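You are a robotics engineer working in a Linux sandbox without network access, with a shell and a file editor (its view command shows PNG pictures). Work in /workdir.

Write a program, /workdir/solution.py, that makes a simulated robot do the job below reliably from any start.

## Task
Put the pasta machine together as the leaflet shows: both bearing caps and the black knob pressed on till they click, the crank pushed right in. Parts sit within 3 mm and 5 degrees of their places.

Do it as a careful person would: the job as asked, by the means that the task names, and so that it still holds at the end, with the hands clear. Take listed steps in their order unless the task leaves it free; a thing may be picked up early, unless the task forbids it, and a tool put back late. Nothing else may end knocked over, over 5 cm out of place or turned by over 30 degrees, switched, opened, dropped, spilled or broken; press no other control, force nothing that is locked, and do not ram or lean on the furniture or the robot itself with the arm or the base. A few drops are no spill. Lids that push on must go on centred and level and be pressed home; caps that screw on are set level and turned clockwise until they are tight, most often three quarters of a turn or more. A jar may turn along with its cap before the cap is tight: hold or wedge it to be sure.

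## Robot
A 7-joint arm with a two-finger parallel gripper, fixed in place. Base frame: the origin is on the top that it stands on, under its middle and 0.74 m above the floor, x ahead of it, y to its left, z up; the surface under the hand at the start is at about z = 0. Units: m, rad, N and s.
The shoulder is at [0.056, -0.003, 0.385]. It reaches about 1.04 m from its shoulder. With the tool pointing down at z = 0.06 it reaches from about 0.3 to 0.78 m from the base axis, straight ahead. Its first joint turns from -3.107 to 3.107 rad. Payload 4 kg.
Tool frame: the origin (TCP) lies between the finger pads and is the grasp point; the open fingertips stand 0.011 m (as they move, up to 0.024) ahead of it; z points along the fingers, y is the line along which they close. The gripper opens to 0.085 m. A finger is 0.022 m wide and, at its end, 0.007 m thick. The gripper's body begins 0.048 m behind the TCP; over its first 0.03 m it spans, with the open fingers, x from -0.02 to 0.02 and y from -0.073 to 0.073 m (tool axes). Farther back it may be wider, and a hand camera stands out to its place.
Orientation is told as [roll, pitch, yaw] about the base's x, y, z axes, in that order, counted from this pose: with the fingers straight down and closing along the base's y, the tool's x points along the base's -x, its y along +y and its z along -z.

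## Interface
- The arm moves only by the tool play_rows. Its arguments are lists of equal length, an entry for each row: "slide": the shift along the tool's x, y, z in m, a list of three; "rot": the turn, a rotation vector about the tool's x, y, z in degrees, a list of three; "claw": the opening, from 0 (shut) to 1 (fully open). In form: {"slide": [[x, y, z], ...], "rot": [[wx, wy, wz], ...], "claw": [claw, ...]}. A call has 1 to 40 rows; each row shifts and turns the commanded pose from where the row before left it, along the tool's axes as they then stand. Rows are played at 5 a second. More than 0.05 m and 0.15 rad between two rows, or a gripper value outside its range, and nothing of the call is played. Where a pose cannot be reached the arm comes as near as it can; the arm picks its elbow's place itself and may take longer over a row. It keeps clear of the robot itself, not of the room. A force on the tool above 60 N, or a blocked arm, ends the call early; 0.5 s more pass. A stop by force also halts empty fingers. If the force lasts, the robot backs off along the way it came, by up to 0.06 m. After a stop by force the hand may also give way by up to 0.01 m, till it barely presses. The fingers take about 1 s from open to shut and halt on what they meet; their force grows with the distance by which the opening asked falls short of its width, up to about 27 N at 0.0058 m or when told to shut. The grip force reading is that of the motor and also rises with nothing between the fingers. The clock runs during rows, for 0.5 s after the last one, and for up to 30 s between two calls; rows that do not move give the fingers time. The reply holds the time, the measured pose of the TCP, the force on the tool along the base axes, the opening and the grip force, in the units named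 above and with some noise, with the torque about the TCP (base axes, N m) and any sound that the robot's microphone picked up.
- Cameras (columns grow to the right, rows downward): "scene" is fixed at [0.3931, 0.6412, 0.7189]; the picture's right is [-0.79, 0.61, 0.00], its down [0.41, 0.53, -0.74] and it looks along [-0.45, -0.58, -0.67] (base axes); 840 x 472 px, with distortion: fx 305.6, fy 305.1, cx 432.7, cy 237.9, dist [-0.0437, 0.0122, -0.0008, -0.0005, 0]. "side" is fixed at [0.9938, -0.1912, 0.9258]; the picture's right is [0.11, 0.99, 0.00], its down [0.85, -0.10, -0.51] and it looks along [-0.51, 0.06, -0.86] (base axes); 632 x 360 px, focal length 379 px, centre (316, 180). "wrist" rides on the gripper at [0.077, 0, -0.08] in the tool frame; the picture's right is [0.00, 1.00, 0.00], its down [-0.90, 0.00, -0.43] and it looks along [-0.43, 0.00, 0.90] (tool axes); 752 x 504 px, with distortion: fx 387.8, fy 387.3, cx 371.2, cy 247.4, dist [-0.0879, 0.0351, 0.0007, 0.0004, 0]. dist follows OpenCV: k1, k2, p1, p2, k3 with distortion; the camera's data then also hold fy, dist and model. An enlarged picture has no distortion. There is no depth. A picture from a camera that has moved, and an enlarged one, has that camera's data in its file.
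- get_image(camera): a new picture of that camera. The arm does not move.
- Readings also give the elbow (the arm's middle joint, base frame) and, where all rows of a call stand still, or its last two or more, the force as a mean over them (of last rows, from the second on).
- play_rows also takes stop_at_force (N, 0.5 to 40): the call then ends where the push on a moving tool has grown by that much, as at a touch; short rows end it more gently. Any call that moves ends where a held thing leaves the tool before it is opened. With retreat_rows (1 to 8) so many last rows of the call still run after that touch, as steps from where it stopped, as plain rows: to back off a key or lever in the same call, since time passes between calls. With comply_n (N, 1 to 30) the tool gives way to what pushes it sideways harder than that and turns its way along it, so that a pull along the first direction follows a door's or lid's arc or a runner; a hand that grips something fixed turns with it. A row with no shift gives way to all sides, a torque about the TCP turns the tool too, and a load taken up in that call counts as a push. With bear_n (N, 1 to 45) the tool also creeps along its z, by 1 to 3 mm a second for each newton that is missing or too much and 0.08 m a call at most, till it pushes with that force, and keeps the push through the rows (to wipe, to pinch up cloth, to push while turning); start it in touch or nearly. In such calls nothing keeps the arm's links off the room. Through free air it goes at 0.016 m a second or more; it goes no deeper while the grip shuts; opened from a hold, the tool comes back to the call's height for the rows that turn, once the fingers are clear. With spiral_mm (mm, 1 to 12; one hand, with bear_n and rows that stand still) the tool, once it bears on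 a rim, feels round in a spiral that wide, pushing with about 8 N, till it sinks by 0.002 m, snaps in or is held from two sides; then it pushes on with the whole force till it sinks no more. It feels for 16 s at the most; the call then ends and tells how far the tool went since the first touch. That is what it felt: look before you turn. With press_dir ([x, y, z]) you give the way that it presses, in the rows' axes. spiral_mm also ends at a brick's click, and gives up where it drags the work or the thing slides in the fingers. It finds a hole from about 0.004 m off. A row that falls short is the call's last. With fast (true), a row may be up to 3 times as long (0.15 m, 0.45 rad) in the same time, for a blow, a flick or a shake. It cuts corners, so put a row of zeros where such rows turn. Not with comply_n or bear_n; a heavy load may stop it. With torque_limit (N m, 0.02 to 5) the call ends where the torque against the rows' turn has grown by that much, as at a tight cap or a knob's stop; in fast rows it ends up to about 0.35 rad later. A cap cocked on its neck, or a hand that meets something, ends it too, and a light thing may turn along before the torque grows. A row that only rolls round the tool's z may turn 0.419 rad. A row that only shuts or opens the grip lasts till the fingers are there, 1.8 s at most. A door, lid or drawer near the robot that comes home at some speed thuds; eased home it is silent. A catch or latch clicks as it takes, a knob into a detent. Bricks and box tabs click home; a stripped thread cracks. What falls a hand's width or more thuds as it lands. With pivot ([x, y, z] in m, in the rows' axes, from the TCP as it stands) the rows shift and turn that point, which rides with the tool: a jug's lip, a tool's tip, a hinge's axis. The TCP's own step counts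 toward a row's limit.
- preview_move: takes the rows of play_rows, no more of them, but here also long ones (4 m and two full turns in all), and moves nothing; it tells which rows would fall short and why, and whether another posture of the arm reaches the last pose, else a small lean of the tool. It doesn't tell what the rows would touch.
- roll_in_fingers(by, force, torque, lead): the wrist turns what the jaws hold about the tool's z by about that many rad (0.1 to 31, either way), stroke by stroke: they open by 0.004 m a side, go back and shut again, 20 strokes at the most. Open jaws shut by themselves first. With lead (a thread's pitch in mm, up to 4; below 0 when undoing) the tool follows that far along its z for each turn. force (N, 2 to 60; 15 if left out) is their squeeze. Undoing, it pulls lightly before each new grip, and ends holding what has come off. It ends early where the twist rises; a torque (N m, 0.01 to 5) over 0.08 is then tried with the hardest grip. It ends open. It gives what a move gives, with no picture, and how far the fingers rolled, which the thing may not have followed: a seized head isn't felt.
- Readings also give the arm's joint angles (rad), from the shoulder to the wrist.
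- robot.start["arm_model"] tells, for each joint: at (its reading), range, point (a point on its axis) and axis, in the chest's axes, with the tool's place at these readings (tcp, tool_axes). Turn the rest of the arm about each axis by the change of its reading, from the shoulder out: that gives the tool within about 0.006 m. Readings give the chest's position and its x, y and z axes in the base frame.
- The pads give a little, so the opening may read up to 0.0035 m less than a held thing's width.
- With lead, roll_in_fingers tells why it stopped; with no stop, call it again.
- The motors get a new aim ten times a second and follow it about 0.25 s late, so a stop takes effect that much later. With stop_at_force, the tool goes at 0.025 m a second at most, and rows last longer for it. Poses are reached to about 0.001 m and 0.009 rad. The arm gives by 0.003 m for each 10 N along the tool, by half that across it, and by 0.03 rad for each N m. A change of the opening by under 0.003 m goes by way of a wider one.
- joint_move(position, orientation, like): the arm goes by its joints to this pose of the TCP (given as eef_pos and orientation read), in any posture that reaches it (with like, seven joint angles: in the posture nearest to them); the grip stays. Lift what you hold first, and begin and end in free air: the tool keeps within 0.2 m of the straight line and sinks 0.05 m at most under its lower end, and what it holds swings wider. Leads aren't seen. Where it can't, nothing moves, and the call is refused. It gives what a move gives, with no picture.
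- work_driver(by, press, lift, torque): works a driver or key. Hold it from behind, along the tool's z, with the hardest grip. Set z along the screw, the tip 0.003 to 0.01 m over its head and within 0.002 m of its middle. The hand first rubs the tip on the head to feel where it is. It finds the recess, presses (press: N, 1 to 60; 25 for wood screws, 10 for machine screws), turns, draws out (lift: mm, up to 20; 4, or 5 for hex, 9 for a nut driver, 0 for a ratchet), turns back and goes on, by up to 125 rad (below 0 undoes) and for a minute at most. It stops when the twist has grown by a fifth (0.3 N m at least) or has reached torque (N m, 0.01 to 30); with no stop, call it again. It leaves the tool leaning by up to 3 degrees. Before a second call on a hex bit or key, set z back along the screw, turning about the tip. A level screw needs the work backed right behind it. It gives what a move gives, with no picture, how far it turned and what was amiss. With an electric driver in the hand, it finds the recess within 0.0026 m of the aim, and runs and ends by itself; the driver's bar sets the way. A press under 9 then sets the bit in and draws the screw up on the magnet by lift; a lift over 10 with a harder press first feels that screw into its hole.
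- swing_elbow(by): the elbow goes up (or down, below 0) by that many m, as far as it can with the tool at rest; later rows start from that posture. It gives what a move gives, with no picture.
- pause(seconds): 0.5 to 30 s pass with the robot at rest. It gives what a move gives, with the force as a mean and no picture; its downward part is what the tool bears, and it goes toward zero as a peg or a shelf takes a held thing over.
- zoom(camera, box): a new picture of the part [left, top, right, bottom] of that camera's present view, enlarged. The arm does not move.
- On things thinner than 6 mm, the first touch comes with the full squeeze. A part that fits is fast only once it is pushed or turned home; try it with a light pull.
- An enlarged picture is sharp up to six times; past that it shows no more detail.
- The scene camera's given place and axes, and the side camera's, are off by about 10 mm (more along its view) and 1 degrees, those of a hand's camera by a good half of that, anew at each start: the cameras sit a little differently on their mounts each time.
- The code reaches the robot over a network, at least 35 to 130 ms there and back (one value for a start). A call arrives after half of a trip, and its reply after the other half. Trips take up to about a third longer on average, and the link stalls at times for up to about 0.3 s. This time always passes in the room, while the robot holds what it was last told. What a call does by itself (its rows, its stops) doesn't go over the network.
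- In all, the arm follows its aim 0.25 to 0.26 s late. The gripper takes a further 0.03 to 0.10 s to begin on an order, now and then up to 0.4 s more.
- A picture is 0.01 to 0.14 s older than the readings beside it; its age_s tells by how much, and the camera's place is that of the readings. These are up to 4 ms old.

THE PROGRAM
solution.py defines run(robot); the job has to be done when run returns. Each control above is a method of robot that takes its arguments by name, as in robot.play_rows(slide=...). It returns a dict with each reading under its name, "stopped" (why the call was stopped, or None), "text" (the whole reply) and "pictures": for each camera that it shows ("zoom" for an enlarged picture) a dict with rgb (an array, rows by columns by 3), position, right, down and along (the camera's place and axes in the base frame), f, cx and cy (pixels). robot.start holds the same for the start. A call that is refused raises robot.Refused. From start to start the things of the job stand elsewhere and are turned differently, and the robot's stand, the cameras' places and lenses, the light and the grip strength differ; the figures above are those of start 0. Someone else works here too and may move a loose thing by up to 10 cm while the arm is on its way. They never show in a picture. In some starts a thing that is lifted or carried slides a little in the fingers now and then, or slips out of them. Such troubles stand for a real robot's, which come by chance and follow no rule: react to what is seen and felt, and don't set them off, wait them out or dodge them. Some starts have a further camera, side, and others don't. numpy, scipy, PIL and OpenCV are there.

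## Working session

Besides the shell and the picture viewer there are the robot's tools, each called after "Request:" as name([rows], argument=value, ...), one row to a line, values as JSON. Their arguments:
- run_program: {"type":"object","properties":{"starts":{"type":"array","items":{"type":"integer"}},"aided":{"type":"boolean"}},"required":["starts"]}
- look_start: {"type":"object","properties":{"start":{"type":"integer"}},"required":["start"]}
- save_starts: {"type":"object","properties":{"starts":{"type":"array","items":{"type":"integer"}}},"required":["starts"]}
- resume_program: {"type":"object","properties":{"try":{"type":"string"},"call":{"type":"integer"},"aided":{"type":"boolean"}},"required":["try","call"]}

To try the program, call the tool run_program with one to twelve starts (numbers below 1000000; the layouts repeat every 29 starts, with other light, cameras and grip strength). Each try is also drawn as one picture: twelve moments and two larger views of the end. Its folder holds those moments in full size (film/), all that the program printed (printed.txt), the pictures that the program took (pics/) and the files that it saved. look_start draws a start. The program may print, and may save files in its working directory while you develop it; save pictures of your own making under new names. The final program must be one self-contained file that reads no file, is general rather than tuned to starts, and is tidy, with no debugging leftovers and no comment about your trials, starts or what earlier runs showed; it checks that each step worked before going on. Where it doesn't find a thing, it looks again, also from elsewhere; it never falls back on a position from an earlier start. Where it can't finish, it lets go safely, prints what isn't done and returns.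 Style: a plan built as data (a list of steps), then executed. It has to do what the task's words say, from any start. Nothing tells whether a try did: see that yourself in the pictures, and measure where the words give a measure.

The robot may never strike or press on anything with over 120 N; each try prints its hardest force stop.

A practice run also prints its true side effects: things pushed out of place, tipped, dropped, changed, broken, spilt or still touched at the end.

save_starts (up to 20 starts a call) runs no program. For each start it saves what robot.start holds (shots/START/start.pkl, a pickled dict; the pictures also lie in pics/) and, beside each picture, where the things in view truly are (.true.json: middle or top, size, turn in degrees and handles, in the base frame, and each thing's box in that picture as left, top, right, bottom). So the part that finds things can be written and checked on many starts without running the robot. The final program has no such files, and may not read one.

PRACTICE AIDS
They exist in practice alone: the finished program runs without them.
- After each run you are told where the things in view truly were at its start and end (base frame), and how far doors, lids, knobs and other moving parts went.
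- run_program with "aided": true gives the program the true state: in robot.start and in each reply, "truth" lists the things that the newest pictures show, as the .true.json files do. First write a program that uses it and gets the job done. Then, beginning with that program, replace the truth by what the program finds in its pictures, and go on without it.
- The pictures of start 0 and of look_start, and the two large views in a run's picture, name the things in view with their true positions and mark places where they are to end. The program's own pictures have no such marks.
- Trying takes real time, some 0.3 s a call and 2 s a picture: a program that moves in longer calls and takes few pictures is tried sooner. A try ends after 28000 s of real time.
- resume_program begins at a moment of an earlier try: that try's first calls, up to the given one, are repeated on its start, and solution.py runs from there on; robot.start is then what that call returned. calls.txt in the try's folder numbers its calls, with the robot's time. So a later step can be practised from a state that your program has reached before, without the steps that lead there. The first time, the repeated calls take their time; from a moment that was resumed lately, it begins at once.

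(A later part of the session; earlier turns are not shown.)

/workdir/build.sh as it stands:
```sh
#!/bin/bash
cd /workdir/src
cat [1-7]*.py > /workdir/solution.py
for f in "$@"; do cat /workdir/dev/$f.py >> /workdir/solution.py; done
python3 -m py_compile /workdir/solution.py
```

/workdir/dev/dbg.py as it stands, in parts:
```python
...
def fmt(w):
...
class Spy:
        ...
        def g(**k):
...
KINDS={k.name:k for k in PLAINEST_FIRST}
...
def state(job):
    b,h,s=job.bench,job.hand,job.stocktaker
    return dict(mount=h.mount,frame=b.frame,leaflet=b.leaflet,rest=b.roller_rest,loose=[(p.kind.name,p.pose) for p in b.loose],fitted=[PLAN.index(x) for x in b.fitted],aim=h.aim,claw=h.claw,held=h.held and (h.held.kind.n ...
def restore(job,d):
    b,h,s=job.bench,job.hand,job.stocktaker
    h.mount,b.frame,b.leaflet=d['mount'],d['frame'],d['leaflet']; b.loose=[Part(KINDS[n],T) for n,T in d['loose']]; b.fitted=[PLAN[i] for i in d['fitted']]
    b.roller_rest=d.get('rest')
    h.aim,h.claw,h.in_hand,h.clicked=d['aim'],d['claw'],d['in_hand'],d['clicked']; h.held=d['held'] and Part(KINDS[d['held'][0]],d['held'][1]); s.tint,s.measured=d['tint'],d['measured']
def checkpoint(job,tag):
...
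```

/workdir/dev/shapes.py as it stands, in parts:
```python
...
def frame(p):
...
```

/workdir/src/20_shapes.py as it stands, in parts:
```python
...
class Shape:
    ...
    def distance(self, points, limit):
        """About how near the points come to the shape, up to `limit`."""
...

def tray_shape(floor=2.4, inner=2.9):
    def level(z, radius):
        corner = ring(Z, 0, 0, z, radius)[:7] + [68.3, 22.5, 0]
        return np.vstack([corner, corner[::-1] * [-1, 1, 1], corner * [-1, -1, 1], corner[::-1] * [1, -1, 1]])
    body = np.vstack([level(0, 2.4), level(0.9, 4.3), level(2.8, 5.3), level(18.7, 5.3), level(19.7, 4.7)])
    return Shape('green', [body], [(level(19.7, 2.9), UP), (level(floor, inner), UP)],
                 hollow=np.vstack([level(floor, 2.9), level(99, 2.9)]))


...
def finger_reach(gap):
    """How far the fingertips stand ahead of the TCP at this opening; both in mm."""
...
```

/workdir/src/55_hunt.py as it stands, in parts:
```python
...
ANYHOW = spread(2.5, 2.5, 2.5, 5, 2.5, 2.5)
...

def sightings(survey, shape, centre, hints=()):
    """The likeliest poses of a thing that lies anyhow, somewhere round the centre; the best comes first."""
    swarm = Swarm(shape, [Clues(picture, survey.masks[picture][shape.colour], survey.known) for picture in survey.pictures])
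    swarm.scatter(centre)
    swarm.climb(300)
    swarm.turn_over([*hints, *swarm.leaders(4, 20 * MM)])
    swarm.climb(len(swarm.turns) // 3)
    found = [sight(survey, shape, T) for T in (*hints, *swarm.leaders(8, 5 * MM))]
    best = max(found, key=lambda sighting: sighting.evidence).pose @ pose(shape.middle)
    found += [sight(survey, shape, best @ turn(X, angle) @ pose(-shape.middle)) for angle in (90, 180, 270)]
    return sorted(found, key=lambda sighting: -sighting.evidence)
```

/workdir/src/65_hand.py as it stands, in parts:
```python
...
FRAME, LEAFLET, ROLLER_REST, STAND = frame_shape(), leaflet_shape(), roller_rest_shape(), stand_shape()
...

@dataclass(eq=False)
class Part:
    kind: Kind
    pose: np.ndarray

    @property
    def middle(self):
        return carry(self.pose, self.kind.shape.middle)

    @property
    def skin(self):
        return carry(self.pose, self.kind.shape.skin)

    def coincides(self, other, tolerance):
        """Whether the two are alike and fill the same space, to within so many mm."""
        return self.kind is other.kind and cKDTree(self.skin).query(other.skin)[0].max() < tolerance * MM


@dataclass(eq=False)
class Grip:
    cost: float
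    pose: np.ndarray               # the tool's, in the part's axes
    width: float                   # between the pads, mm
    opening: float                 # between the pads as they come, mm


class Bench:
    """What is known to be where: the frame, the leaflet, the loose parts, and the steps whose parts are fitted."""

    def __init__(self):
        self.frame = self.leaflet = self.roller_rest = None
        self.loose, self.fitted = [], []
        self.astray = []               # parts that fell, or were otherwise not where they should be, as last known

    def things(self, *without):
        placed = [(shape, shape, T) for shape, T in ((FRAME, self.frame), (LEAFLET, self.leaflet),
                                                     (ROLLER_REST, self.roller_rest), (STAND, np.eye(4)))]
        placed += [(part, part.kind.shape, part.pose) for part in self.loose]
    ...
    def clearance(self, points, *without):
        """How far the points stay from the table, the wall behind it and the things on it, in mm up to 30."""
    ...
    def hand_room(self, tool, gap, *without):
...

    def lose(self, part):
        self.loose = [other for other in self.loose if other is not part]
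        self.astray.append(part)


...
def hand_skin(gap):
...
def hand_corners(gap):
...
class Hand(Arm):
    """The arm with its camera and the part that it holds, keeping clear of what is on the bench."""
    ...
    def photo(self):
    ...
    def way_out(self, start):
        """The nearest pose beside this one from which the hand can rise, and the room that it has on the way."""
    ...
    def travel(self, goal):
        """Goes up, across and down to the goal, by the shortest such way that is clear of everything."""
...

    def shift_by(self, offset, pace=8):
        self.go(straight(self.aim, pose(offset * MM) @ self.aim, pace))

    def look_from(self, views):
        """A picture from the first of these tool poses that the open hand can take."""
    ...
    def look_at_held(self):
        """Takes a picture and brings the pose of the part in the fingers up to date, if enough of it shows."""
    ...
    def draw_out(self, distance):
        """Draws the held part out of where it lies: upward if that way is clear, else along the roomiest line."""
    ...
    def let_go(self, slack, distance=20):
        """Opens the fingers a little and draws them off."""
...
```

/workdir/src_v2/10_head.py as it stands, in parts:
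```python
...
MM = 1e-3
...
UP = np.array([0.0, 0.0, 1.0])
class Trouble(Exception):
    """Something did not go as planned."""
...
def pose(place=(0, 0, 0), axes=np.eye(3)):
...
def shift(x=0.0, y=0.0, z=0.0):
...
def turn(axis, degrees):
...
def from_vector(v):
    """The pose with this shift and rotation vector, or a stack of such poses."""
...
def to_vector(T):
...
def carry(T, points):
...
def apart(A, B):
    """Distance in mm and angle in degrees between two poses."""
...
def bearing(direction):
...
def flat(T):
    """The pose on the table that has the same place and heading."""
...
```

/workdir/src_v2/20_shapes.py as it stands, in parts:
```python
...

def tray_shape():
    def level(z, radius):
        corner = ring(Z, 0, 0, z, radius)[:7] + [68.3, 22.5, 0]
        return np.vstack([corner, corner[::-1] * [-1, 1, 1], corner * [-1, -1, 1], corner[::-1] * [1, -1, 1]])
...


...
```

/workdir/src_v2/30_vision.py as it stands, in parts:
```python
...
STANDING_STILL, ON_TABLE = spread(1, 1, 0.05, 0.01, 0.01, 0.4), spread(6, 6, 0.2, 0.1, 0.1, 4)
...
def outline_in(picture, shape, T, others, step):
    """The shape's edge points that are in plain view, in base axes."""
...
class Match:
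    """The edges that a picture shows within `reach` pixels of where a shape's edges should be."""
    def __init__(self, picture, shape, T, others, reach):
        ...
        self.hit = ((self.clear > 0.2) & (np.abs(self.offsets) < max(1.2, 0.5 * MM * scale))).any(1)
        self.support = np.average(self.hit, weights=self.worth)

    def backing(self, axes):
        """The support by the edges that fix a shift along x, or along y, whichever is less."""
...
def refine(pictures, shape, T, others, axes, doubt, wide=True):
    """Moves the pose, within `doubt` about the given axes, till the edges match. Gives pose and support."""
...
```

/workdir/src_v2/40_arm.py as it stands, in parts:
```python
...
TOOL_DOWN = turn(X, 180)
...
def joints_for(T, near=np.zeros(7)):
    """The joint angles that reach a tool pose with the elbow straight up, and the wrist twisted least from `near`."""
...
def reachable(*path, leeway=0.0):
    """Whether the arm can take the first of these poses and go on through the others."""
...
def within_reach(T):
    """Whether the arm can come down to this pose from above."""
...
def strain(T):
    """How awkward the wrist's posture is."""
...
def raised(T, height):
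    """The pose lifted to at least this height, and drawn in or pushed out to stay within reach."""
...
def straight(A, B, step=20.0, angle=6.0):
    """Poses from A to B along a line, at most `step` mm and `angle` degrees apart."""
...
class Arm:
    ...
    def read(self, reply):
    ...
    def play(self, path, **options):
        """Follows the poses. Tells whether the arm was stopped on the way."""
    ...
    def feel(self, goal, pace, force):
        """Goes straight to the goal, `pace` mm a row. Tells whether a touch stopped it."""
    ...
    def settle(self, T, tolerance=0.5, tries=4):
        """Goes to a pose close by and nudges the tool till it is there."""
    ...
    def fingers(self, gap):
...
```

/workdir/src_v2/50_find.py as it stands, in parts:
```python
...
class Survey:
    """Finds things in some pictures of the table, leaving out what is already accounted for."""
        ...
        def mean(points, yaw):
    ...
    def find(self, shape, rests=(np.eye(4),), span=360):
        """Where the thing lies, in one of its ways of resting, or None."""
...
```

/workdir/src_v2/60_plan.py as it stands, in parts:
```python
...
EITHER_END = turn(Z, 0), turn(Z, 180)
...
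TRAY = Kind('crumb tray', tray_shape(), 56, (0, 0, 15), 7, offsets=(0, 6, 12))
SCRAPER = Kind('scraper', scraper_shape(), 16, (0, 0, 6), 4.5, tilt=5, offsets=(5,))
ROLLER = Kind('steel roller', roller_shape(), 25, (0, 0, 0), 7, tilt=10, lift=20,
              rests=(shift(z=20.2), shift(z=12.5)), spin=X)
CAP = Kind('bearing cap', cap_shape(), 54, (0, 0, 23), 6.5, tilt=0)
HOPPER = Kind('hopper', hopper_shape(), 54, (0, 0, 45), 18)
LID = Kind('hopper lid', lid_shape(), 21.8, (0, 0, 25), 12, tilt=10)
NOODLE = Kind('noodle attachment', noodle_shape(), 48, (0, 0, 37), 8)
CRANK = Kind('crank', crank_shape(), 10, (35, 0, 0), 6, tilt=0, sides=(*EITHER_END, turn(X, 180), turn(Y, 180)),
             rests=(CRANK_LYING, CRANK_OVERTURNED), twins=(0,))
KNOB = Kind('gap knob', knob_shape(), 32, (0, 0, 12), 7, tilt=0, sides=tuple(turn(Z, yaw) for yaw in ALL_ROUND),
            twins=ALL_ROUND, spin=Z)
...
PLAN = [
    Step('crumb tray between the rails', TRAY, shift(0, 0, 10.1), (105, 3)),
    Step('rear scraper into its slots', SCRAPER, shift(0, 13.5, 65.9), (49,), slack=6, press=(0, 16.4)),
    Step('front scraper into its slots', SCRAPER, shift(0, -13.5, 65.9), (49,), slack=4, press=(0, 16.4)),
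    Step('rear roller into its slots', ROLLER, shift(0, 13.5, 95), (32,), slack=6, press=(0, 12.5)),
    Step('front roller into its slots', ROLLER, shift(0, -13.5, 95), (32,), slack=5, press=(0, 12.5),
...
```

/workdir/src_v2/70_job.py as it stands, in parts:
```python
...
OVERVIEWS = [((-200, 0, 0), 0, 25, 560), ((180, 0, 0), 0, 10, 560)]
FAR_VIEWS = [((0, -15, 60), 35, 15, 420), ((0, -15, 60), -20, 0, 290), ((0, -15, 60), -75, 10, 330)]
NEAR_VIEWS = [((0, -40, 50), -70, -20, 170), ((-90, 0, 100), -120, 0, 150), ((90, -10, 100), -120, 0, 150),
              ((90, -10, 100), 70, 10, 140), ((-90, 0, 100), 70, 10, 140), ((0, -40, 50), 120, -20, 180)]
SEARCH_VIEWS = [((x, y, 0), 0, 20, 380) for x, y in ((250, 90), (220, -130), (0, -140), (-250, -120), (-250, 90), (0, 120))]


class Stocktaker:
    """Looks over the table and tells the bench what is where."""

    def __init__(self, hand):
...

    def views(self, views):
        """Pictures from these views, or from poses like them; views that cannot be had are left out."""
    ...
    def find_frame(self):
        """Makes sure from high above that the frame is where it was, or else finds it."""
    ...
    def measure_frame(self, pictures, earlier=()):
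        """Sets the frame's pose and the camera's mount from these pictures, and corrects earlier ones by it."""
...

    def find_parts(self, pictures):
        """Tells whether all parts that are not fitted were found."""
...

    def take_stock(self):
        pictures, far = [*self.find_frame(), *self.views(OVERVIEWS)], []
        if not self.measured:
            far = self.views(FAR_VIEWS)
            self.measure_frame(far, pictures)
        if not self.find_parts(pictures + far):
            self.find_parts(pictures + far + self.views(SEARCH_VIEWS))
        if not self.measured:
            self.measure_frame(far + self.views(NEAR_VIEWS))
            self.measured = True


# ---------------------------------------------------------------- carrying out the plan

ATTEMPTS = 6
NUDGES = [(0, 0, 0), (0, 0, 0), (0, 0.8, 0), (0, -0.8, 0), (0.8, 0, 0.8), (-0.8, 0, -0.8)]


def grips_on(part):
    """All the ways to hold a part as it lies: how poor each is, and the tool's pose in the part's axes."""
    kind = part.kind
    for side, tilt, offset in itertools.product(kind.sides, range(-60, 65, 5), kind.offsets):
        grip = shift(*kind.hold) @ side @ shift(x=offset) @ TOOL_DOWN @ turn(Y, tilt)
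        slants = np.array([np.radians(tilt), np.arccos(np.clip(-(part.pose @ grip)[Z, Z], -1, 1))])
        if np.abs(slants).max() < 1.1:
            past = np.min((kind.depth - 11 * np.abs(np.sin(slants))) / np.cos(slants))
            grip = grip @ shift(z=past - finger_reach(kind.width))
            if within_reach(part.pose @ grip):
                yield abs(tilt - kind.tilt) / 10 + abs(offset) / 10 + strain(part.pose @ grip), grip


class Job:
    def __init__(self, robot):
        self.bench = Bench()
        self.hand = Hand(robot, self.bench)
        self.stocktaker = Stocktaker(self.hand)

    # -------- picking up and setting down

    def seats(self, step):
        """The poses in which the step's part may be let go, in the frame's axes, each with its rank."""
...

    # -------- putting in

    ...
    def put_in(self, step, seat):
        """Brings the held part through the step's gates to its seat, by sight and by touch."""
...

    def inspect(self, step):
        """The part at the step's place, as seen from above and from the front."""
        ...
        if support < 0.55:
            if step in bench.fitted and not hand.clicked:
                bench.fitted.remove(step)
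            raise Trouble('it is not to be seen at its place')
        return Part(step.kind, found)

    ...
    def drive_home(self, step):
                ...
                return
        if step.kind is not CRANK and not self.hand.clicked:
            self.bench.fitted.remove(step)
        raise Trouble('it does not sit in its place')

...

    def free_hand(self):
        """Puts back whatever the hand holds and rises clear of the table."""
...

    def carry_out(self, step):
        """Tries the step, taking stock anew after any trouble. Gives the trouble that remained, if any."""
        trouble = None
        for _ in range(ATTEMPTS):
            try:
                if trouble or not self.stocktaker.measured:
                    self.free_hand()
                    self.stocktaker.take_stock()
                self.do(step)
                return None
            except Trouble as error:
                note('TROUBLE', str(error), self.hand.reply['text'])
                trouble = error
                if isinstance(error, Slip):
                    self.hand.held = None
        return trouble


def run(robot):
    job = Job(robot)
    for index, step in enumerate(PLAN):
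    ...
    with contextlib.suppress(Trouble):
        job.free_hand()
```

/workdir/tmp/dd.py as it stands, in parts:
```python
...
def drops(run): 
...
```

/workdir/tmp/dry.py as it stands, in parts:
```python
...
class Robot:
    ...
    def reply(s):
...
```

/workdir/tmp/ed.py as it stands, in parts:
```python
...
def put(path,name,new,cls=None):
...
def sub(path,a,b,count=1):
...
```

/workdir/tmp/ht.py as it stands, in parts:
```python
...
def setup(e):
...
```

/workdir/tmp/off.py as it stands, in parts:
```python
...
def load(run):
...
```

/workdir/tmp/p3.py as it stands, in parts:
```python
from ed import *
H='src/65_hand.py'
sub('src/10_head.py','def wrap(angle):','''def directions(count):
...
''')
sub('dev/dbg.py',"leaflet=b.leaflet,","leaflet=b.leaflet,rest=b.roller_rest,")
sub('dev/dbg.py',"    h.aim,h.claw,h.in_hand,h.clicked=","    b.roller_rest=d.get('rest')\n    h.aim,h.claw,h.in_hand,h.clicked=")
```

View /workdir/tmp/a.png

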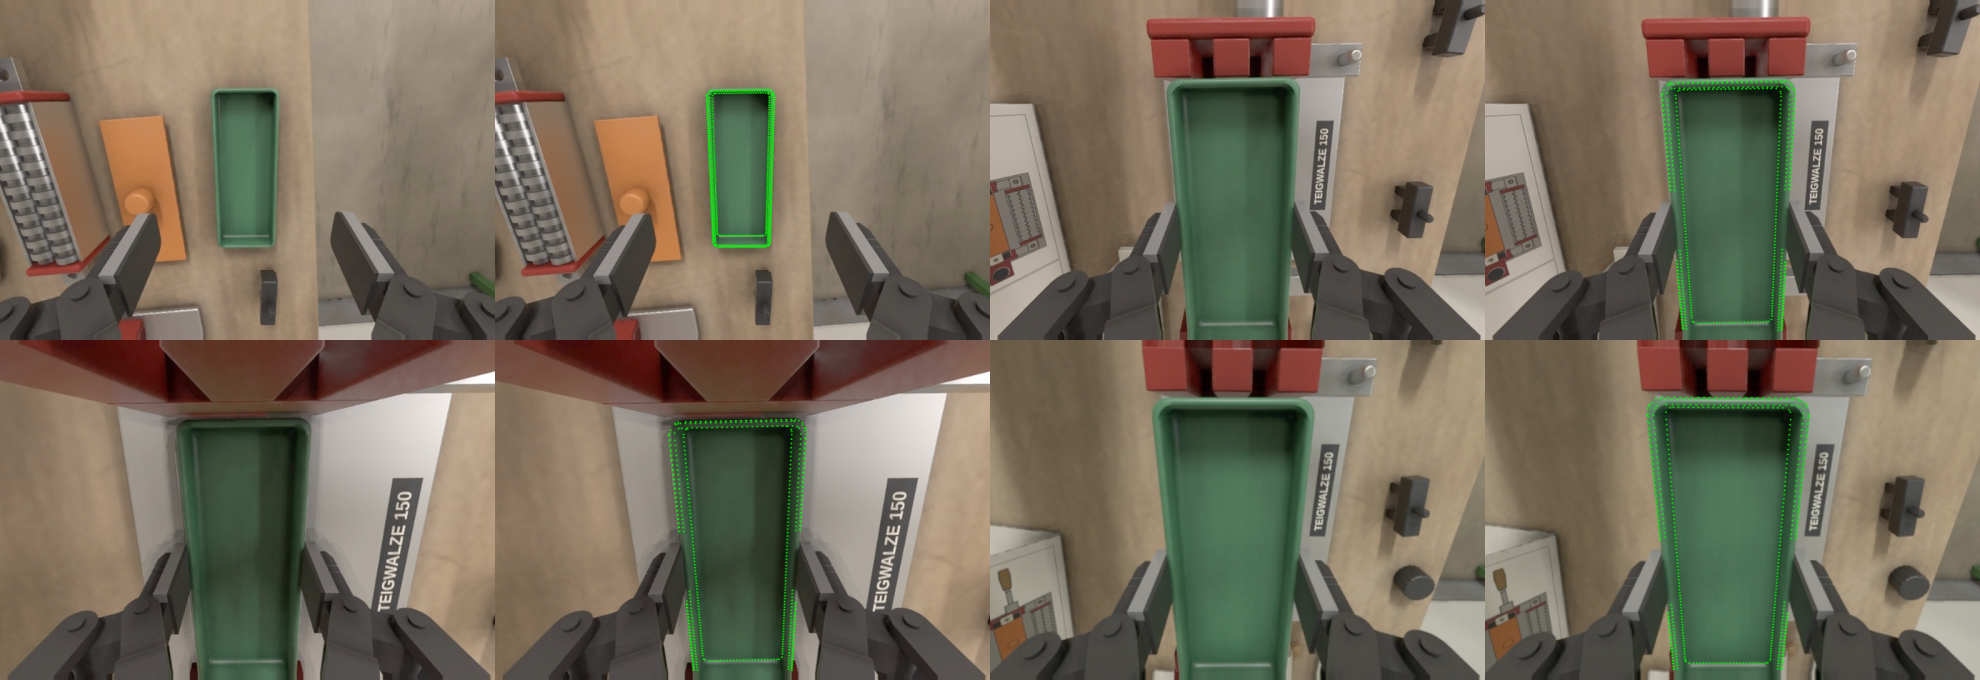

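```bash
cd /workdir/tmp && cat > e.py <<'EOF'
from ed import *
U='src/55_hunt.py'; H='src/65_hand.py'
sub(S,"def tray_shape(floor=2.4, inner=2.9):","def tray_shape():")
sub(S,"""[(level(19.7, 2.9), UP), (level(floor, inner), UP)],
                 hollow=np.vstack([level(floor, 2.9), level(99, 2.9)]))""","""[(level(19.7, 2.9), UP), (level(3, 2.5), UP)],
                 hollow=np.vstack([level(2.4, 2.9), level(99, 2.9)]))""")
sub(J,'''SEARCH_VIEWS = [((x, y, 0), 0, 20, 380) for x, y in ((250, 90), (220, -130), (0, -140), (-250, -120), (-250, 90), (0, 120))]
''','''REGIONS = [(0, -120, 0), (-250, -110, 0), (230, -110, 0), (230, 100, 0), (0, 120, 0), (-250, 100, 0)]
SEARCH_VIEWS = [(region, 0, 20, 380) for region in REGIONS]
FROM_ALL_SIDES = (-135, 30), (-45, 30), (0, 0), (45, 30), (135, 30)
''')
put(J,'find_parts','''
    def survey(self, pictures):
        """The parts that lie ready on the table."""
        bench = self.bench
        survey = Survey(pictures, self.tint, bench.things(LEAFLET, *bench.loose))
        leaflet = survey.find(LEAFLET)
        bench.leaflet = bench.leaflet if leaflet is None else leaflet
        found = [(kind, survey.find(kind.shape, kind.rests, 180 if 180 in kind.twins else 360))
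                 for kind in PLAINEST_FIRST for _ in range(bench.wanted(kind))]
        return [Part(kind, T) for kind, T in found if T is not None]
''','Stocktaker')
put(J,'take_stock','''
    def take_stock(self):
        """Measures the frame, and lists the loose parts."""
        bench = self.bench
        pictures, far = [*self.find_frame(), *self.views(OVERVIEWS)], []
        if not self.measured:
            far = self.views(FAR_VIEWS)
            self.measure_frame(far, pictures)
        seen = self.survey(pictures + far)
        if not bench.loose and (bench.leaflet is None or len(seen) + len(bench.astray) < len(PLAN) - len(bench.fitted)):
            seen = self.survey(pictures + far + self.views(SEARCH_VIEWS))
        bench.update(seen)
        note('stock', *bench.loose, 'astray', *bench.astray)
        if not self.measured:
            self.measure_frame(far + self.views(NEAR_VIEWS))
            self.measured = True

    def look_round(self, kind, place, distance, hints=()):
        """The likeliest poses of a part near this place, as seen from all sides."""
        bench = self.bench
        target = carry(inv(bench.frame), place) / MM
        bench.loose += (obstacles := [Part(kind, T) for T in hints[:1]])
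        try:
            pictures = self.views([(target, heading, tilt, distance) for heading, tilt in FROM_ALL_SIDES])
        finally:
            bench.loose = [part for part in bench.loose if part not in obstacles]
        found = sightings(Survey(pictures, self.tint, bench.things()), kind.shape, place, hints) if pictures else []
        for s in found[:4]: note('sighting', Part(kind, s.pose), s.evidence, s.share, bench.clearance(Part(kind, s.pose).skin), *pictures[:2 * (s is found[0])])
        return [sighting for sighting in found if bench.clearance(Part(kind, sighting.pose).skin) > -5]

    def hunt(self, kind):
        """Finds a part that may lie anyhow: first where it was last known to be, then all over the table."""
        bench = self.bench
        leads = [part.middle for part in reversed(bench.astray) if part.kind is kind]
        searched = []
        for place in leads + [carry(bench.frame, np.array(region) * MM) for region in REGIONS]:
            if all(norm((place - other)[:2]) > 0.09 for other in searched):
                searched.append(place)
                hints = [s.pose for s in self.look_round(kind, place * [1, 1, 0] + 0.03 * UP, 320) if s.share > 0.2][:3]
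                closer = self.look_round(kind, Part(kind, hints[0]).middle, 200, hints) if hints else []
                if closer and closer[0].share > 0.3:
                    bench.astray = [part for part in bench.astray if part.kind is not kind]
                    bench.loose.append(Part(kind, levelled(kind, closer[0].pose)))
                    return bench.loose[-1]
        raise Trouble('it was not found')
''','Stocktaker')
sub(H,'''    def lose(self, part):
        self.loose = [other for other in self.loose if other is not part]
        self.astray.append(part)
''','''    def wanted(self, kind):
        return sum(step.kind is kind and step not in self.fitted for step in PLAN)

    def lose(self, part):
        self.loose = [other for other in self.loose if other is not part]
        self.astray.append(part)

    def update(self, seen):
        """Takes in the parts that a survey has seen. One that may be a fallen part only gives a lead."""
        for kind in PLAINEST_FIRST:
            known, alike = ([part for part in parts if part.kind is kind] for parts in (self.loose, seen))
            new = [part for part in alike if not any(part.coincides(other, 10) for other in known)]
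            gone = [part for part in known if not any(part.coincides(other, 10) for other in alike)]
            if any(part.kind is kind for part in self.astray):
                self.astray += new
            else:
                self.loose = [part for part in self.loose if part not in gone[:len(new)]] + new
        rollers = [part.pose for part in seen if part.kind is ROLLER]
        if len(rollers) == 2 and abs(apart(*rollers)[0] - 60) < 5:
            self.roller_rest = flat(pose(np.mean(rollers, 0)[:3, 3], rollers[0][:3, :3]))
''')
s=open(U).read()
s=s[:s.index('@dataclass\nclass Sighting')]+'''@dataclass
class Sighting:
    pose: np.ndarray
    evidence: float = 0            # what speaks for it: edge points that the pictures show, less those that they lack
    share: float = 0               # that evidence against the most that such a thing in plain view could give


def sight(survey, shape, T):
    """The pose made exact, with what speaks for it."""
    pictures = [picture for picture in survey.pictures if in_view(picture, shape, T, survey.known)]
    if pictures:
        with contextlib.suppress(Trouble):
            for _ in range(2):
                T = refine(pictures, shape, T, survey.known, T @ pose(shape.middle), ANYHOW, wide=False)[0]
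            evidence = sum(Match(picture, shape, T, survey.known, 4).evidence for picture in pictures)
            return Sighting(T, evidence, evidence / sum(Match(picture, shape, T, [], 4).worth.sum() / 2 for picture in pictures))
    return Sighting(T)


def in_view(picture, shape, T, others):
    with contextlib.suppress(Trouble):
        return len(outline_in(picture, shape, T, others, 4 * MM)[0]) > 15
    return False


'''+s[s.index('def sightings'):]
open(U,'w').write(s)
sub(V,"        self.support = np.average(self.hit, weights=self.worth)\n","        self.support = np.average(self.hit, weights=self.worth)\n        self.evidence = self.worth @ (self.hit - np.where(contour, 0.5, 0.3))\n")

# ---- job
s=open(J).read()
a=s.index('def grips_on(part):'); b=s.index('    # -------- putting in')
s=s[:a]+'''def usual_grips(part):
    """The grips by which a part is put in."""
    kind = part.kind
    for side, tilt, offset in itertools.product(kind.sides, range(-60, 65, 5), kind.offsets):
        T = shift(*kind.hold) @ side @ shift(x=offset) @ TOOL_DOWN @ turn(Y, tilt)
        slants = np.array([np.radians(tilt), np.arccos(np.clip(-(part.pose @ T)[Z, Z], -1, 1))])
        if np.abs(slants).max() < 1.1:
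            past = np.min((kind.depth - 11 * np.abs(np.sin(slants))) / np.cos(slants))
            T = T @ shift(z=past - finger_reach(kind.width))
            yield Grip(abs(tilt - kind.tilt) / 10 + abs(offset) / 10 + strain(part.pose @ T), T, kind.width, kind.width + 14)


def any_grips(part):
    """The grips by which a part may be taken up, however it lies, with the hand clear of the table."""
    kind = part.kind
    for (line, width), twin, angle, side in itertools.product(kind.holds, kind.twins, range(0, 360, 10), EITHER_END):
        axes = turn(Z, twin) @ line @ turn(Y, angle) @ side
        slant = np.degrees(np.arccos(np.clip(-(part.pose @ axes)[Z, Z], -1, 1)))
        for past in (12, 8, 4, 1, -2) if slant < 78 else ():
            T = axes @ shift(z=past - finger_reach(width))
            if min(carry(part.pose @ T, hand_corners(gap))[:, Z].min() for gap in (width, width + 12)) > 1.2 * MM:
                lever = norm(np.cross(line[:3, 3] - kind.shape.middle, line[:3, Y])) / MM
                cost = (12 - past) ** 2 / 50 + lever / 25 + (slant / 40) ** 2 + strain(part.pose @ T)
                yield Grip(cost, T, width, width + 12)


def release(kind, tool, opening):
    """How a part held this way comes nearest to lying ready, with the hand clear of the table: a cost and two poses.

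    The first is the pose in which to let go, tilted if need be; the second is the one into which it should then fall.
    """
    options, tilts = [], np.radians(np.arange(0, 140, 5))
    for rest in kind.rests:
        body, hand, back = carry(rest, kind.shape.hull), carry(rest @ tool, hand_corners(opening)), -(rest @ tool)[:3, Z]
        heading = turn(Z, bearing(back))[:3, :3]
        ups = np.outer(np.cos(tilts), UP) + np.outer(np.sin(tilts), heading[:, X])
        heights = np.maximum((body @ ups.T).min(0) - (hand @ ups.T).min(0) + MM, 0)
        slants = np.degrees(np.arccos(np.clip(ups @ back, -1, 1)))
        costs = np.degrees(tilts) / 8 + 4 * (tilts > 0) + heights / (2 * MM) + (slants / 50) ** 2 + 99 * (slants > 78)
        i = costs.argmin()
        edge = pose(body[(body @ ups[i]).argmin()])
        tipped = pose(edge[:3, 3] * [1, 1, 0] + heights[i] * UP) @ from_vector(np.r_[0, 0, 0, -tilts[i] * heading[:, Y]]) @ inv(edge)
        options.append((costs[i], tipped @ rest, pose(-body[:, Z].min() * UP) @ rest))
    return min(options, key=lambda option: option[0])


class Job:
    def __init__(self, robot):
        self.bench = Bench()
        self.hand = Hand(robot, self.bench)
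        self.stocktaker = Stocktaker(self.hand)
        self.random, self.fumbles = np.random.default_rng(), 0

    # -------- picking up and setting down

    def whim(self):
        """A random cost that grows with each failed pick, so that other grips get their turn."""
        return self.random.normal() * min(self.fumbles, 3) / 2

    def room_for(self, part, grip):
        """How far the open hand stays from the things round the part as it comes to grip it, in mm."""
        tool = part.pose @ grip.pose
        return min(self.bench.hand_room(tool @ shift(z=-back), grip.opening - 2, part) for back in (0, 14, APPROACH))

    def fitting_grip(self, step, part):
        """The grip that suits both taking the part and putting it in, and the pose in which it goes in; or None."""
        bench, least, best = self.bench, np.inf, None
        back = pose(bench.frame[:3, :3] @ step.way * 30 * MM)
        seats = [(rank, step.seat @ lean @ turn(Z, twin)) for rank, lean in enumerate(step.leans) for twin in step.kind.twins]
        options = [(grip.cost + rank + strain(bench.frame @ seat @ grip.pose) + self.whim() / 3, grip, seat)
                   for grip in usual_grips(part) if reachable(part.pose @ grip.pose) for rank, seat in seats]
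        for cost, grip, seat in sorted(options, key=lambda option: option[0]):
            tool = bench.frame @ seat @ grip.pose
            if cost < least and reachable(back @ tool) and within_reach(tool) and within_reach(part.pose @ grip.pose):
                here, there = self.room_for(part, grip), bench.hand_room(tool, grip.width + step.slack, part)
                cost += max(0, 6 - here) + max(0, 7 - there) / 2
                if here > 0 and there > -3 and cost < least:
                    least, best = cost, (grip, seat)
        note('grip', least, best and self.room_for(part, best[0]), best and best[0].pose, best and joints_for(part.pose @ best[0].pose), best and joints_for(bench.frame @ best[1] @ best[0].pose))
        return best

    def free_spots(self, part):
        """Places on the table with room for the part, nearest first."""
        bench, kind = self.bench, part.kind
        points = carry(kind.rests[0], kind.shape.skin)
        points = np.vstack([points * [1, 1, 0] + UP * height for height in (0.026, 0.06)])[::3]
        spots = [shift(x, y) @ turn(Z, yaw) for x in range(-320, 330, 40) for y in range(-160, 210, 40) for yaw in range(0, 360, 30)]
        spots = [bench.frame @ T for T in spots if carry(T, points)[:, Y].min() > -0.185]
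        spots.sort(key=lambda T: norm((T[:3, 3] - part.middle)[:2]))
        return [T for T in spots if bench.clearance(carry(T, points), part) > 25]

    def place_for(self, step, part, tool, width, spots):
        """Where to let go of a part held this way so that it can be fitted next, and how it should then lie; or None."""
        _, tipped, lying = release(part.kind, tool, width + 12)
        trials = 0
        for spot in spots:
            T = spot @ tipped @ tool
            if reachable(T) and within_reach(T) and trials < 12 and all(
                    self.bench.hand_room(pose(UP * 4 * MM) @ T @ shift(z=-back), width + 12, part) > 8 for back in (0, 40)):
                trials += 1
                with self.bench.instead(part, Part(part.kind, spot @ lying)) as stand_in:
                    if self.fitting_grip(step, stand_in):
                        return spot @ tipped, spot @ lying
        return None

    def righting_grip(self, step, part):
        """The grip that brings a part nearest to lying ready."""
        spots = self.free_spots(part)
        options = [(grip.cost + release(part.kind, grip.pose, grip.opening)[0] + self.whim(), grip) for grip in any_grips(part)]
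        clear = ((cost + max(0, 4 - room), grip) for cost, grip in sorted(options, key=lambda option: option[0])
                 if reachable(part.pose @ grip.pose) and grip.clears(part.kind.shape) and within_reach(part.pose @ grip.pose)
                 and (room := self.room_for(part, grip)) > 0)
        for cost, grip in sorted(itertools.islice(clear, 24), key=lambda option: option[0]):
            if self.place_for(step, part, grip.pose, grip.width, spots):
                note('righting', part, len(options), cost, grip.cost, grip.pose, grip.width, self.room_for(part, grip), release(part.kind, grip.pose, grip.opening)[1])
                return grip
        raise Trouble('there is no way to hold it')

    def look_at(self, part, picture):
        """Brings the pose of a loose part up to date."""
        shape, others, middle = part.kind.shape, self.bench.things(part), pose(part.middle)
        found = refine([picture], shape, part.pose, others, middle, ON_TABLE)[0]
        backing = Match(picture, shape, found, others, 4).backing(flat(found))
        note('look', Part(part.kind, found), picture, backing, to_vector(inv(middle) @ found @ inv(part.pose) @ middle))
        if backing < 0.42 or norm(carry(found, shape.middle) - part.middle) > 8 * MM:
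            raise Trouble('it is not where it was')
        part.pose = found

    def reach_for(self, part, grip):
        """Closes the fingers on a loose part."""
        hand = self.hand

        def tool(back=0):
            return part.pose @ grip.pose @ shift(z=-back)

        self.look_at(part, hand.look_from(aside @ raised(pose(UP * up * MM) @ tool(100 - up), 0)
                                          for aside in SIDESTEPS for up in (40, 70, 100)))
        hand.fingers(grip.opening)
        hand.travel(tool(APPROACH))
        hand.settle(tool(APPROACH), 1.0)
        self.look_at(part, hand.photo())
        if not hand.feel(tool(), 4, 6):
            hand.settle(tool(), 0.8, 2)
        elif apart(hand.tool, tool())[0] > 2.5:
            hand.play(straight(hand.aim, tool(APPROACH), 6))
            raise Trouble('the fingers met something on their way')
        hand.fingers(0)
        note('closed', hand.gap, hand.reply['grasp_force'], hand.reply['contact_force'], to_vector(inv(tool()) @ hand.tool))
        if not max(grip.width - 7, 0.5) < hand.gap < grip.width + 4:
            hand.fingers(grip.opening)
            hand.play(straight(hand.aim, tool(APPROACH), 6))
            raise Trouble('the fingers did not close on it')

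    def pick(self, part, grip):
        hand, bench = self.hand, self.bench
        try:
            self.reach_for(part, grip)
        except Trouble:
            self.fumbles += 1
            bench.lose(part)
            raise
        bench.loose.remove(part)
        hand.held, hand.in_hand, hand.width, hand.clicked = part, inv(hand.tool) @ part.pose, grip.width, False
        if bench.clearance(part.skin + UP * part.kind.lift * MM) > 6:
            hand.shift_by(UP * part.kind.lift, 6)
        else:
            hand.draw_out(45)
        hand.look_at_held()

    def set_aside(self, step):
        """Sets the held part down on a free spot, lying as nearly ready as the grip allows."""
        hand, bench = self.hand, self.bench
        part = Part(hand.held.kind, hand.tool @ hand.in_hand)
        poses = self.place_for(step, part, inv(hand.in_hand), hand.width, self.free_spots(part))
        if not poses:
            raise Trouble('there is no place to set it down')
        tipped, part.pose = poses
        hand.travel(pose(UP * 20 * MM) @ tipped @ inv(hand.in_hand))
        hand.look_at_held()
        ready = apart(tipped, part.pose)[0] < 2 and apart(tipped, part.pose)[1] < 2
        hand.feel(pose(UP * 4 * MM) @ tipped @ inv(hand.in_hand), 4, 6)
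        hand.feel(pose(UP * -3 * MM * ready) @ tipped @ inv(hand.in_hand), 1.2, 5)
        note('aside', ready, tipped, hand.tool @ hand.in_hand, hand.reply['text'])
        bench.loose.append(part)
        hand.let_go(12, 20 if ready else 45)
        if not ready:
            hand.rise()
            bench.lose(part)

'''+s[b:]
s=s.replace("ATTEMPTS = 6\n","ATTEMPTS = 10\nAPPROACH = 28\n")
open(J,'w').write(s)
put(J,'fit','','Job')
put(J,'free_hand','','Job')
put(J,'do','''
    def fetch(self, kind):
        """The part of this kind to take next. One that has gone astray comes first."""
        bench = self.bench
        parts = [part for part in bench.loose if part.kind is kind]
        if len(parts) < bench.wanted(kind):
            return self.stocktaker.hunt(kind)
        return min(parts, key=lambda part: norm(part.pose[:3, 3]))

    def advance(self, step):
        """Does the step, or else brings its part to where it can be done from. Tells whether the step is done."""
        if step not in self.bench.fitted:
            part = self.fetch(step.kind)
            choice = self.fitting_grip(step, part)
            if not choice:
                self.pick(part, self.righting_grip(step, part))
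                self.set_aside(step)
                return False
            self.pick(part, choice[0])
            self.put_in(step, choice[1])
        self.drive_home(step)
        return True

    def free_hand(self, step):
        """Sets down whatever the hand holds and rises clear of the table."""
        if self.hand.held:
            self.set_aside(step)
        self.hand.rise()
''','Job')
put(J,'carry_out','''
    def carry_out(self, step):
        """Tries the step, taking stock anew after any trouble. Gives the trouble that remained, if any."""
        hand, trouble, self.fumbles = self.hand, None, 0
        for _ in range(ATTEMPTS):
            try:
                if trouble or not self.stocktaker.measured:
                    self.free_hand(step)
                    self.stocktaker.take_stock()
                trouble = None
                if self.advance(step):
                    return None
            except Trouble as error:
                note('TROUBLE', str(error), self.hand.reply['text'])
                trouble = error
                if isinstance(error, Slip) and hand.held:
                    self.bench.lose(Part(hand.held.kind, hand.tool @ hand.in_hand))
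                    hand.held = None
        return trouble or Trouble('it could not be turned the right way up')
''','Job')
sub(J,"        job.free_hand()","        job.free_hand(step)")
sub(J,'''            if step in bench.fitted and not hand.clicked:
                bench.fitted.remove(step)
            raise''','''            self.disown(step)
            raise''')
sub(J,'''        if step.kind is not CRANK and not self.hand.clicked:
            self.bench.fitted.remove(step)
        raise''','''        if step.kind is not CRANK:
            self.disown(step)
        raise''')
sub(J,'''    def inspect(self, step):''','''    def disown(self, step):
        """Counts the step's part as astray, unless it has clicked on."""
        if not self.hand.clicked:
            self.bench.fitted.remove(step)
            self.bench.lose(Part(step.kind, self.bench.frame @ step.seat))

    def inspect(self, step):''')
sub(H,'''    def shift_by(''','''    def rise(self):
        beside = self.way_out(self.aim)[0]
        self.play(straight(self.aim, beside, 8) + straight(beside, raised(beside, 0.3)))
        self.aim = self.tool

    def shift_by(''')
sub(H,'''    def update(self, seen):''','''    @contextlib.contextmanager
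    def instead(self, part, stand_in):
        """For a while, reckons with another part in place of this one."""
        loose, self.loose = self.loose, [*(other for other in self.loose if other is not part), stand_in]
        try:
            yield stand_in
        finally:
            self.loose = loose

    def update(self, seen):''')
sub(H,'''    opening: float                 # between the pads as they come, mm
''','''    opening: float                 # between the pads as they come, mm

    def clears(self, shape):
        """Whether the open hand can come to this grip without touching the shape."""
        points = hand_skin(round(self.opening))
        return all(shape.distance(carry(self.pose @ shift(z=-back), points), 3 * MM) > 2 * MM for back in (0, 12, 24))


def levelled(kind, T):
    """The pose of a round part, spun so that its y is level and its z is as upright as can be."""
    if kind.spin is None:
        return T
    return max((T @ turn(kind.spin, angle) for angle in range(360)), key=lambda U: U[Z, Z] + U[Z, X] - abs(U[Z, Y]))
''')
sub(J,'''        bench.loose += (obstacles := [Part(kind, T) for T in hints[:1]])
        try:
            pictures = self.views([(target, heading, tilt, distance) for heading, tilt in FROM_ALL_SIDES])
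        finally:
            bench.loose = [part for part in bench.loose if part not in obstacles]
''','''        with bench.instead(None, Part(kind, hints[0])) if hints else contextlib.nullcontext():
            pictures = self.views([(target, heading, tilt, distance) for heading, tilt in FROM_ALL_SIDES])
''')
sub('dev/dbg.py',"clicked=h.clicked)","clicked=h.clicked,width=h.width,astray=[(p.kind.name,p.pose) for p in b.astray])")
sub('dev/dbg.py',"    b.roller_rest=d.get('rest')\n","    b.roller_rest=d.get('rest'); h.width=d.get('width'); b.astray=[Part(KINDS[n],T) for n,T in d.get('astray',[])]\n")
EOF
python3 e.py; cd ..; ./build.sh dbg; cd tmp; cat > g1.py <<'EOF'
from ht import *
import time
PREV=pickle.load(open('prev.pkl','rb'))
def note(*w):
    if w[0] in ('righting',): print('   ',*[fmt(x) for x in w])
import ht; ht.Job.carry_out.__globals__['note']=note
for e in drops('024'):
    if e['tag'] not in PREV or (len(sys.argv)>1 and e['tag'][4] not in sys.argv[1]): continue
    job=setup(e); kind=KINDS[e['kind']]; T=PREV[e['tag']][1]
    if e['tag']=='024_0.0': T=T@pose(kind.shape.middle)@turn(X,180)@pose(-kind.shape.middle)
    part=Part(kind,levelled(kind,T)); job.bench.loose.append(part)
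    step=[s for s in PLAN if s.kind is kind and s not in job.bench.fitted][0]
    t=time.time(); g=job.fitting_grip(step,part); print(e['tag'],kind.name,'tilt %.0f'%np.degrees(np.arccos(part.pose[2,2])),'direct' if g else 'no', g and fmt(g[0].pose),'%.1fs'%(time.time()-t))
    t=time.time()
    try: job.righting_grip(step,part)
    except Trouble as x: print('   ',x)
    print('    %.1fs'%(time.time()-t),flush=True)
EOF
export OMP_NUM_THREADS=1; (python3 g1.py 012 > h0.txt 2>&1 &  python3 g1.py 345 > h1.txt 2>&1; wait); cat h0.txt h1.txt
```

```text
024_0.0 crumb tray tilt 12 direct <[ 1.35 -0.   30.44] [180.  -5. 180.]> 0.3s
    righting crumb tray<[ 453.23 -160.54   15.73] [-11.59   0.81 137.49]> 702 4.71 4.67 <[46.67  0.   28.86] [180.  10. 180.]> 56 5.05 <[0. 0. 0.] [0. 0. 0.]>
    6.7s
024_0.1 scraper tilt 52 direct <[-2.2  -0.   38.05] [180.  -5. 180.]> 0.0s
    righting scraper<[ 452.9  -193.93   67.55] [-34.5   41.   152.52]> 2528 3.74 3.70 <[-83.7    2.78  44.76] [180.  10.  90.]> 14.20 8.55 <[0. 0. 0.] [0. 0. 0.]>
    3.5s
024_0.2 scraper tilt 85 no None 0.0s
    righting scraper<[ 566.62 -234.4    53.91] [-84.41 -33.07 118.25]> 1996 8.39 8.03 <[91.7   0.   27.86] [180.  30.   0.]> 9.60 10.01 <[0. 0. 0.] [0. 0. 0.]>
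    6.9s
024_1.0 scraper tilt 97 no None 0.0s
    righting scraper<[ 495.91 -162.04   55.78] [ 97.69 -21.38 -44.11]> 2027 8.90 0.08 <[ 6.   10.39  8.2 ] [ 90.   0. -30.]> 16.40 4.63 <[-2.26 -3.92 20.43] [ 21.99 -12.2   -2.38]>
    4.8s
024_1.1 steel roller tilt 1 direct <[-1.57  0.   17.93] [180.  -5.   0.]> 0.2s
    righting steel roller<[ 597.54 -345.24   20.36] [ -0.49  -0.31 -41.75]> 2513 1.83 1.34 <[ 0. -0. 20.] [180.   0.  -0.]> 25 3.51 <[ 0.   0.  12.5] [0. 0. 0.]>
    3.9s
024_1.2 steel roller tilt 31 no None 0.1s
    righting steel roller<[ 444.31 -179.48   65.56] [ -0.45  31.42 140.05]> 10335 4.45 4.24 <[-48.47  -5.1   19.03] [-164.78   -9.66   -2.61]> 25 4.58 <[ 0.    0.   12.66] [0. 0. 0.]>
    9.4s
024_2.0 steel roller tilt 14 direct <[ 5.1  -0.   19.03] [180. -15. 180.]> 1.0s
    righting steel roller<[ 449.56 -181.87  111.91] [ -0.21 -13.63 -48.21]> 9840 1.95 1.75 <[ 3.47  5.1  19.03] [164.78   9.66  -2.61]> 25 5.58 <[ 0.    0.   12.66] [0. 0. 0.]>
    6.9s
024_2.2 bearing cap tilt 0 direct <[ 0.    0.   37.13] [180.   0.   0.]> 0.1s
    righting bearing cap<[ 542.24 -111.58    0.88] [ -0.19  -0.13 -11.37]> 712 0.37 0.37 <[-0.    0.   34.58] [180.   0.   0.]> 54 4.41 <[0. 0. 0.] [0. 0. 0.]>
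    2.8s
024_3.1 hopper tilt 24 direct <[-1.02  0.   50.81] [180. -10.   0.]> 0.0s
    righting hopper<[ 562.88 -346.05    8.02] [23.69 -0.16  1.51]> 1337 1.16 1.16 <[-0.    0.   31.91] [180.   0.   0.]> 47 9.70 <[0. 0. 0.] [0. 0. 0.]>
    2.7s
024_3.2 hopper lid tilt 179 no None 0.0s
    righting hopper lid<[421.18  20.2   33.  ] [179.66   0.52 -55.45]> 871 16.32 3.19 <[-31.35   0.     3.67] [  0. -50. 180.]> 55.40 6.57 <[25.15 -0.   55.5 ] [ 0. 55.  0.]>
    3.1s
024_4.0 hopper tilt 79 no None 0.0s
    righting hopper<[ 302.53 -325.43   17.8 ] [-79.18  -0.01  -4.54]> 612 6.35 6.31 <[-70.5   -3.47  55.7 ] [-180.   10.  -90.]> 2.80 5.72 <[0. 0. 0.] [0. 0. 0.]>
    3.1s
024_4.1 hopper lid tilt 7 direct <[ 2.39 -0.   38.55] [180. -10. 180.]> 0.0s
    righting hopper lid<[ 433.85 -172.2   115.96] [  0.43  -7.01 135.29]> 1580 0.49 0.49 <[-0.  0. 37.] [180.   0. 180.]> 21.80 20.26 <[0. 0. 0.] [0. 0. 0.]>
    2.7s
024_4.2 noodle attachment tilt 21 direct <[-4.62  0.   54.25] [180. -15.   0.]> 0.0s
    righting noodle attachment<[478.1  -43.03  14.22] [-20.65   2.61 161.28]> 1012 0.90 0.86 <[-1.69  0.   43.59] [-180.   10. -180.]> 48 5.12 <[0. 0. 0.] [0. 0. 0.]>
    3.4s
024_5.0 noodle attachment tilt 106 no None 0.0s
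    righting noodle attachment<[497.76 -97.13  36.87] [106.22   0.4  143.  ]> 319 10.00 1.18 <[-1.79 28.17 22.2 ] [ -90.    0. -170.]> 44.50 30.00 <[ 0.57 -3.25 14.91] [24.67  4.21  0.92]>
    3.2s
024_5.1 crank tilt 4 no None 0.9s
    righting crank<[381.03 -53.35  11.8 ] [  3.1    3.14 160.33]> 216 3.76 3.63 <[55.8  26.13 21.61] [-180.   20.  -90.]> 10 5.69 <[0.   0.   5.28] [-2.4 -4.8  0. ]>
    6.1s
```

```bash
cd /workdir && cat > dev/odd.py <<'EOF'

import re
def seed_of(): return int(re.search(r'start(\d+)',os.getcwd()).group(1))
HUNTS=[]
_hunt=Stocktaker.hunt
def hunt(self,kind):
    robot=self.hand.robot; n=len(robot.pics); st=state(JOB[0]); part=None
    try: part=_hunt(self,kind); return part
    finally:
        ts=[t for p in robot.pics[n:] for t in (p['truth'] or []) if t['name']==kind.name]
        HUNTS.append(dict(kind=kind.name,pics=robot.pics[n:],state=st,pose=part and part.pose)); pickle.dump(HUNTS,open('hunts.pkl','wb'))
        if part and ts:
            t=min(ts,key=lambda t:norm(part.middle-t['centre']))
            print('  hunt',kind.name,'views',len(robot.pics)-n,'err %.0f'%(norm(part.middle-t['centre'])/MM),'tilt %.0f'%np.degrees(np.arccos(part.pose[2,2])),'true',t['tilt'],'at',np.round(carry(inv(self.bench.frame),part.middle)/MM))
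        else: print('  hunt',kind.name,part and fmt(part),{tuple(np.round(t['centre'],2).tolist()) for t in ts})
Stocktaker.hunt=hunt
CASES=[[(TRAY,180),(CAP,'y'),(SCRAPER,90)],[(KNOB,180),(HOPPER,90),(LID,130)],[(NOODLE,90),(CAP,90),(HOPPER,180)],[(NOODLE,180),(KNOB,90),(TRAY,90)]]
def _run(robot):
    job=Job(robot); hand=job.hand; bench=job.bench; job.stocktaker.take_stock()
    def attempt(step,f):
        try: return f()
        except Trouble as e:
            note('TROUBLE',str(e),hand.reply['text'])
            if isinstance(e,Slip) and hand.held: bench.lose(Part(hand.held.kind,hand.tool@hand.in_hand)); hand.held=None
            with contextlib.suppress(Trouble): job.free_hand(step)
    for kind,angle in CASES[seed_of()%4]:
        step=[s for s in PLAN if s.kind is kind][0]; note('STEP',step.title); R=turn(Y,90) if angle=='y' else turn(X,angle); rests=kind.rests; job.fumbles=0
        print('CASE',kind.name,angle); cur=[None]
        def spoil():
            part=cur[0]=job.fetch(kind)
            if abs(np.degrees(np.arccos(part.pose[2,2])-np.arccos(R[2,2])))<20: return True
            cur[0]=None
            job.pick(part,job.righting_grip(step,part)); job.set_aside(step)
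            if not bench.astray: hand.rise(); bench.lose(bench.loose[-1])
        object.__setattr__(kind,'rests',(R,)); job.fitting_grip=lambda *a:True
        for _ in range(3):
            if attempt(step,spoil): break
        object.__setattr__(kind,'rests',rests); del job.fitting_grip
        print(' righting',CALLS[0])
        def right():
            part=cur[0] or job.fetch(kind); cur[0]=None
            if part.pose[2,2]>0.99: return True
            job.pick(part,job.righting_grip(step,part)); job.set_aside(step)
            if not bench.astray: hand.rise(); bench.lose(bench.loose[-1])
        for i in range(5):
            if attempt(step,right): print(' RIGHTED after',i); break
        else: print(' FAILED')
        bench.astray=[]
    robot.pics.clear()
EOF
./build.sh dbg odd
```

```text
(no output)
```

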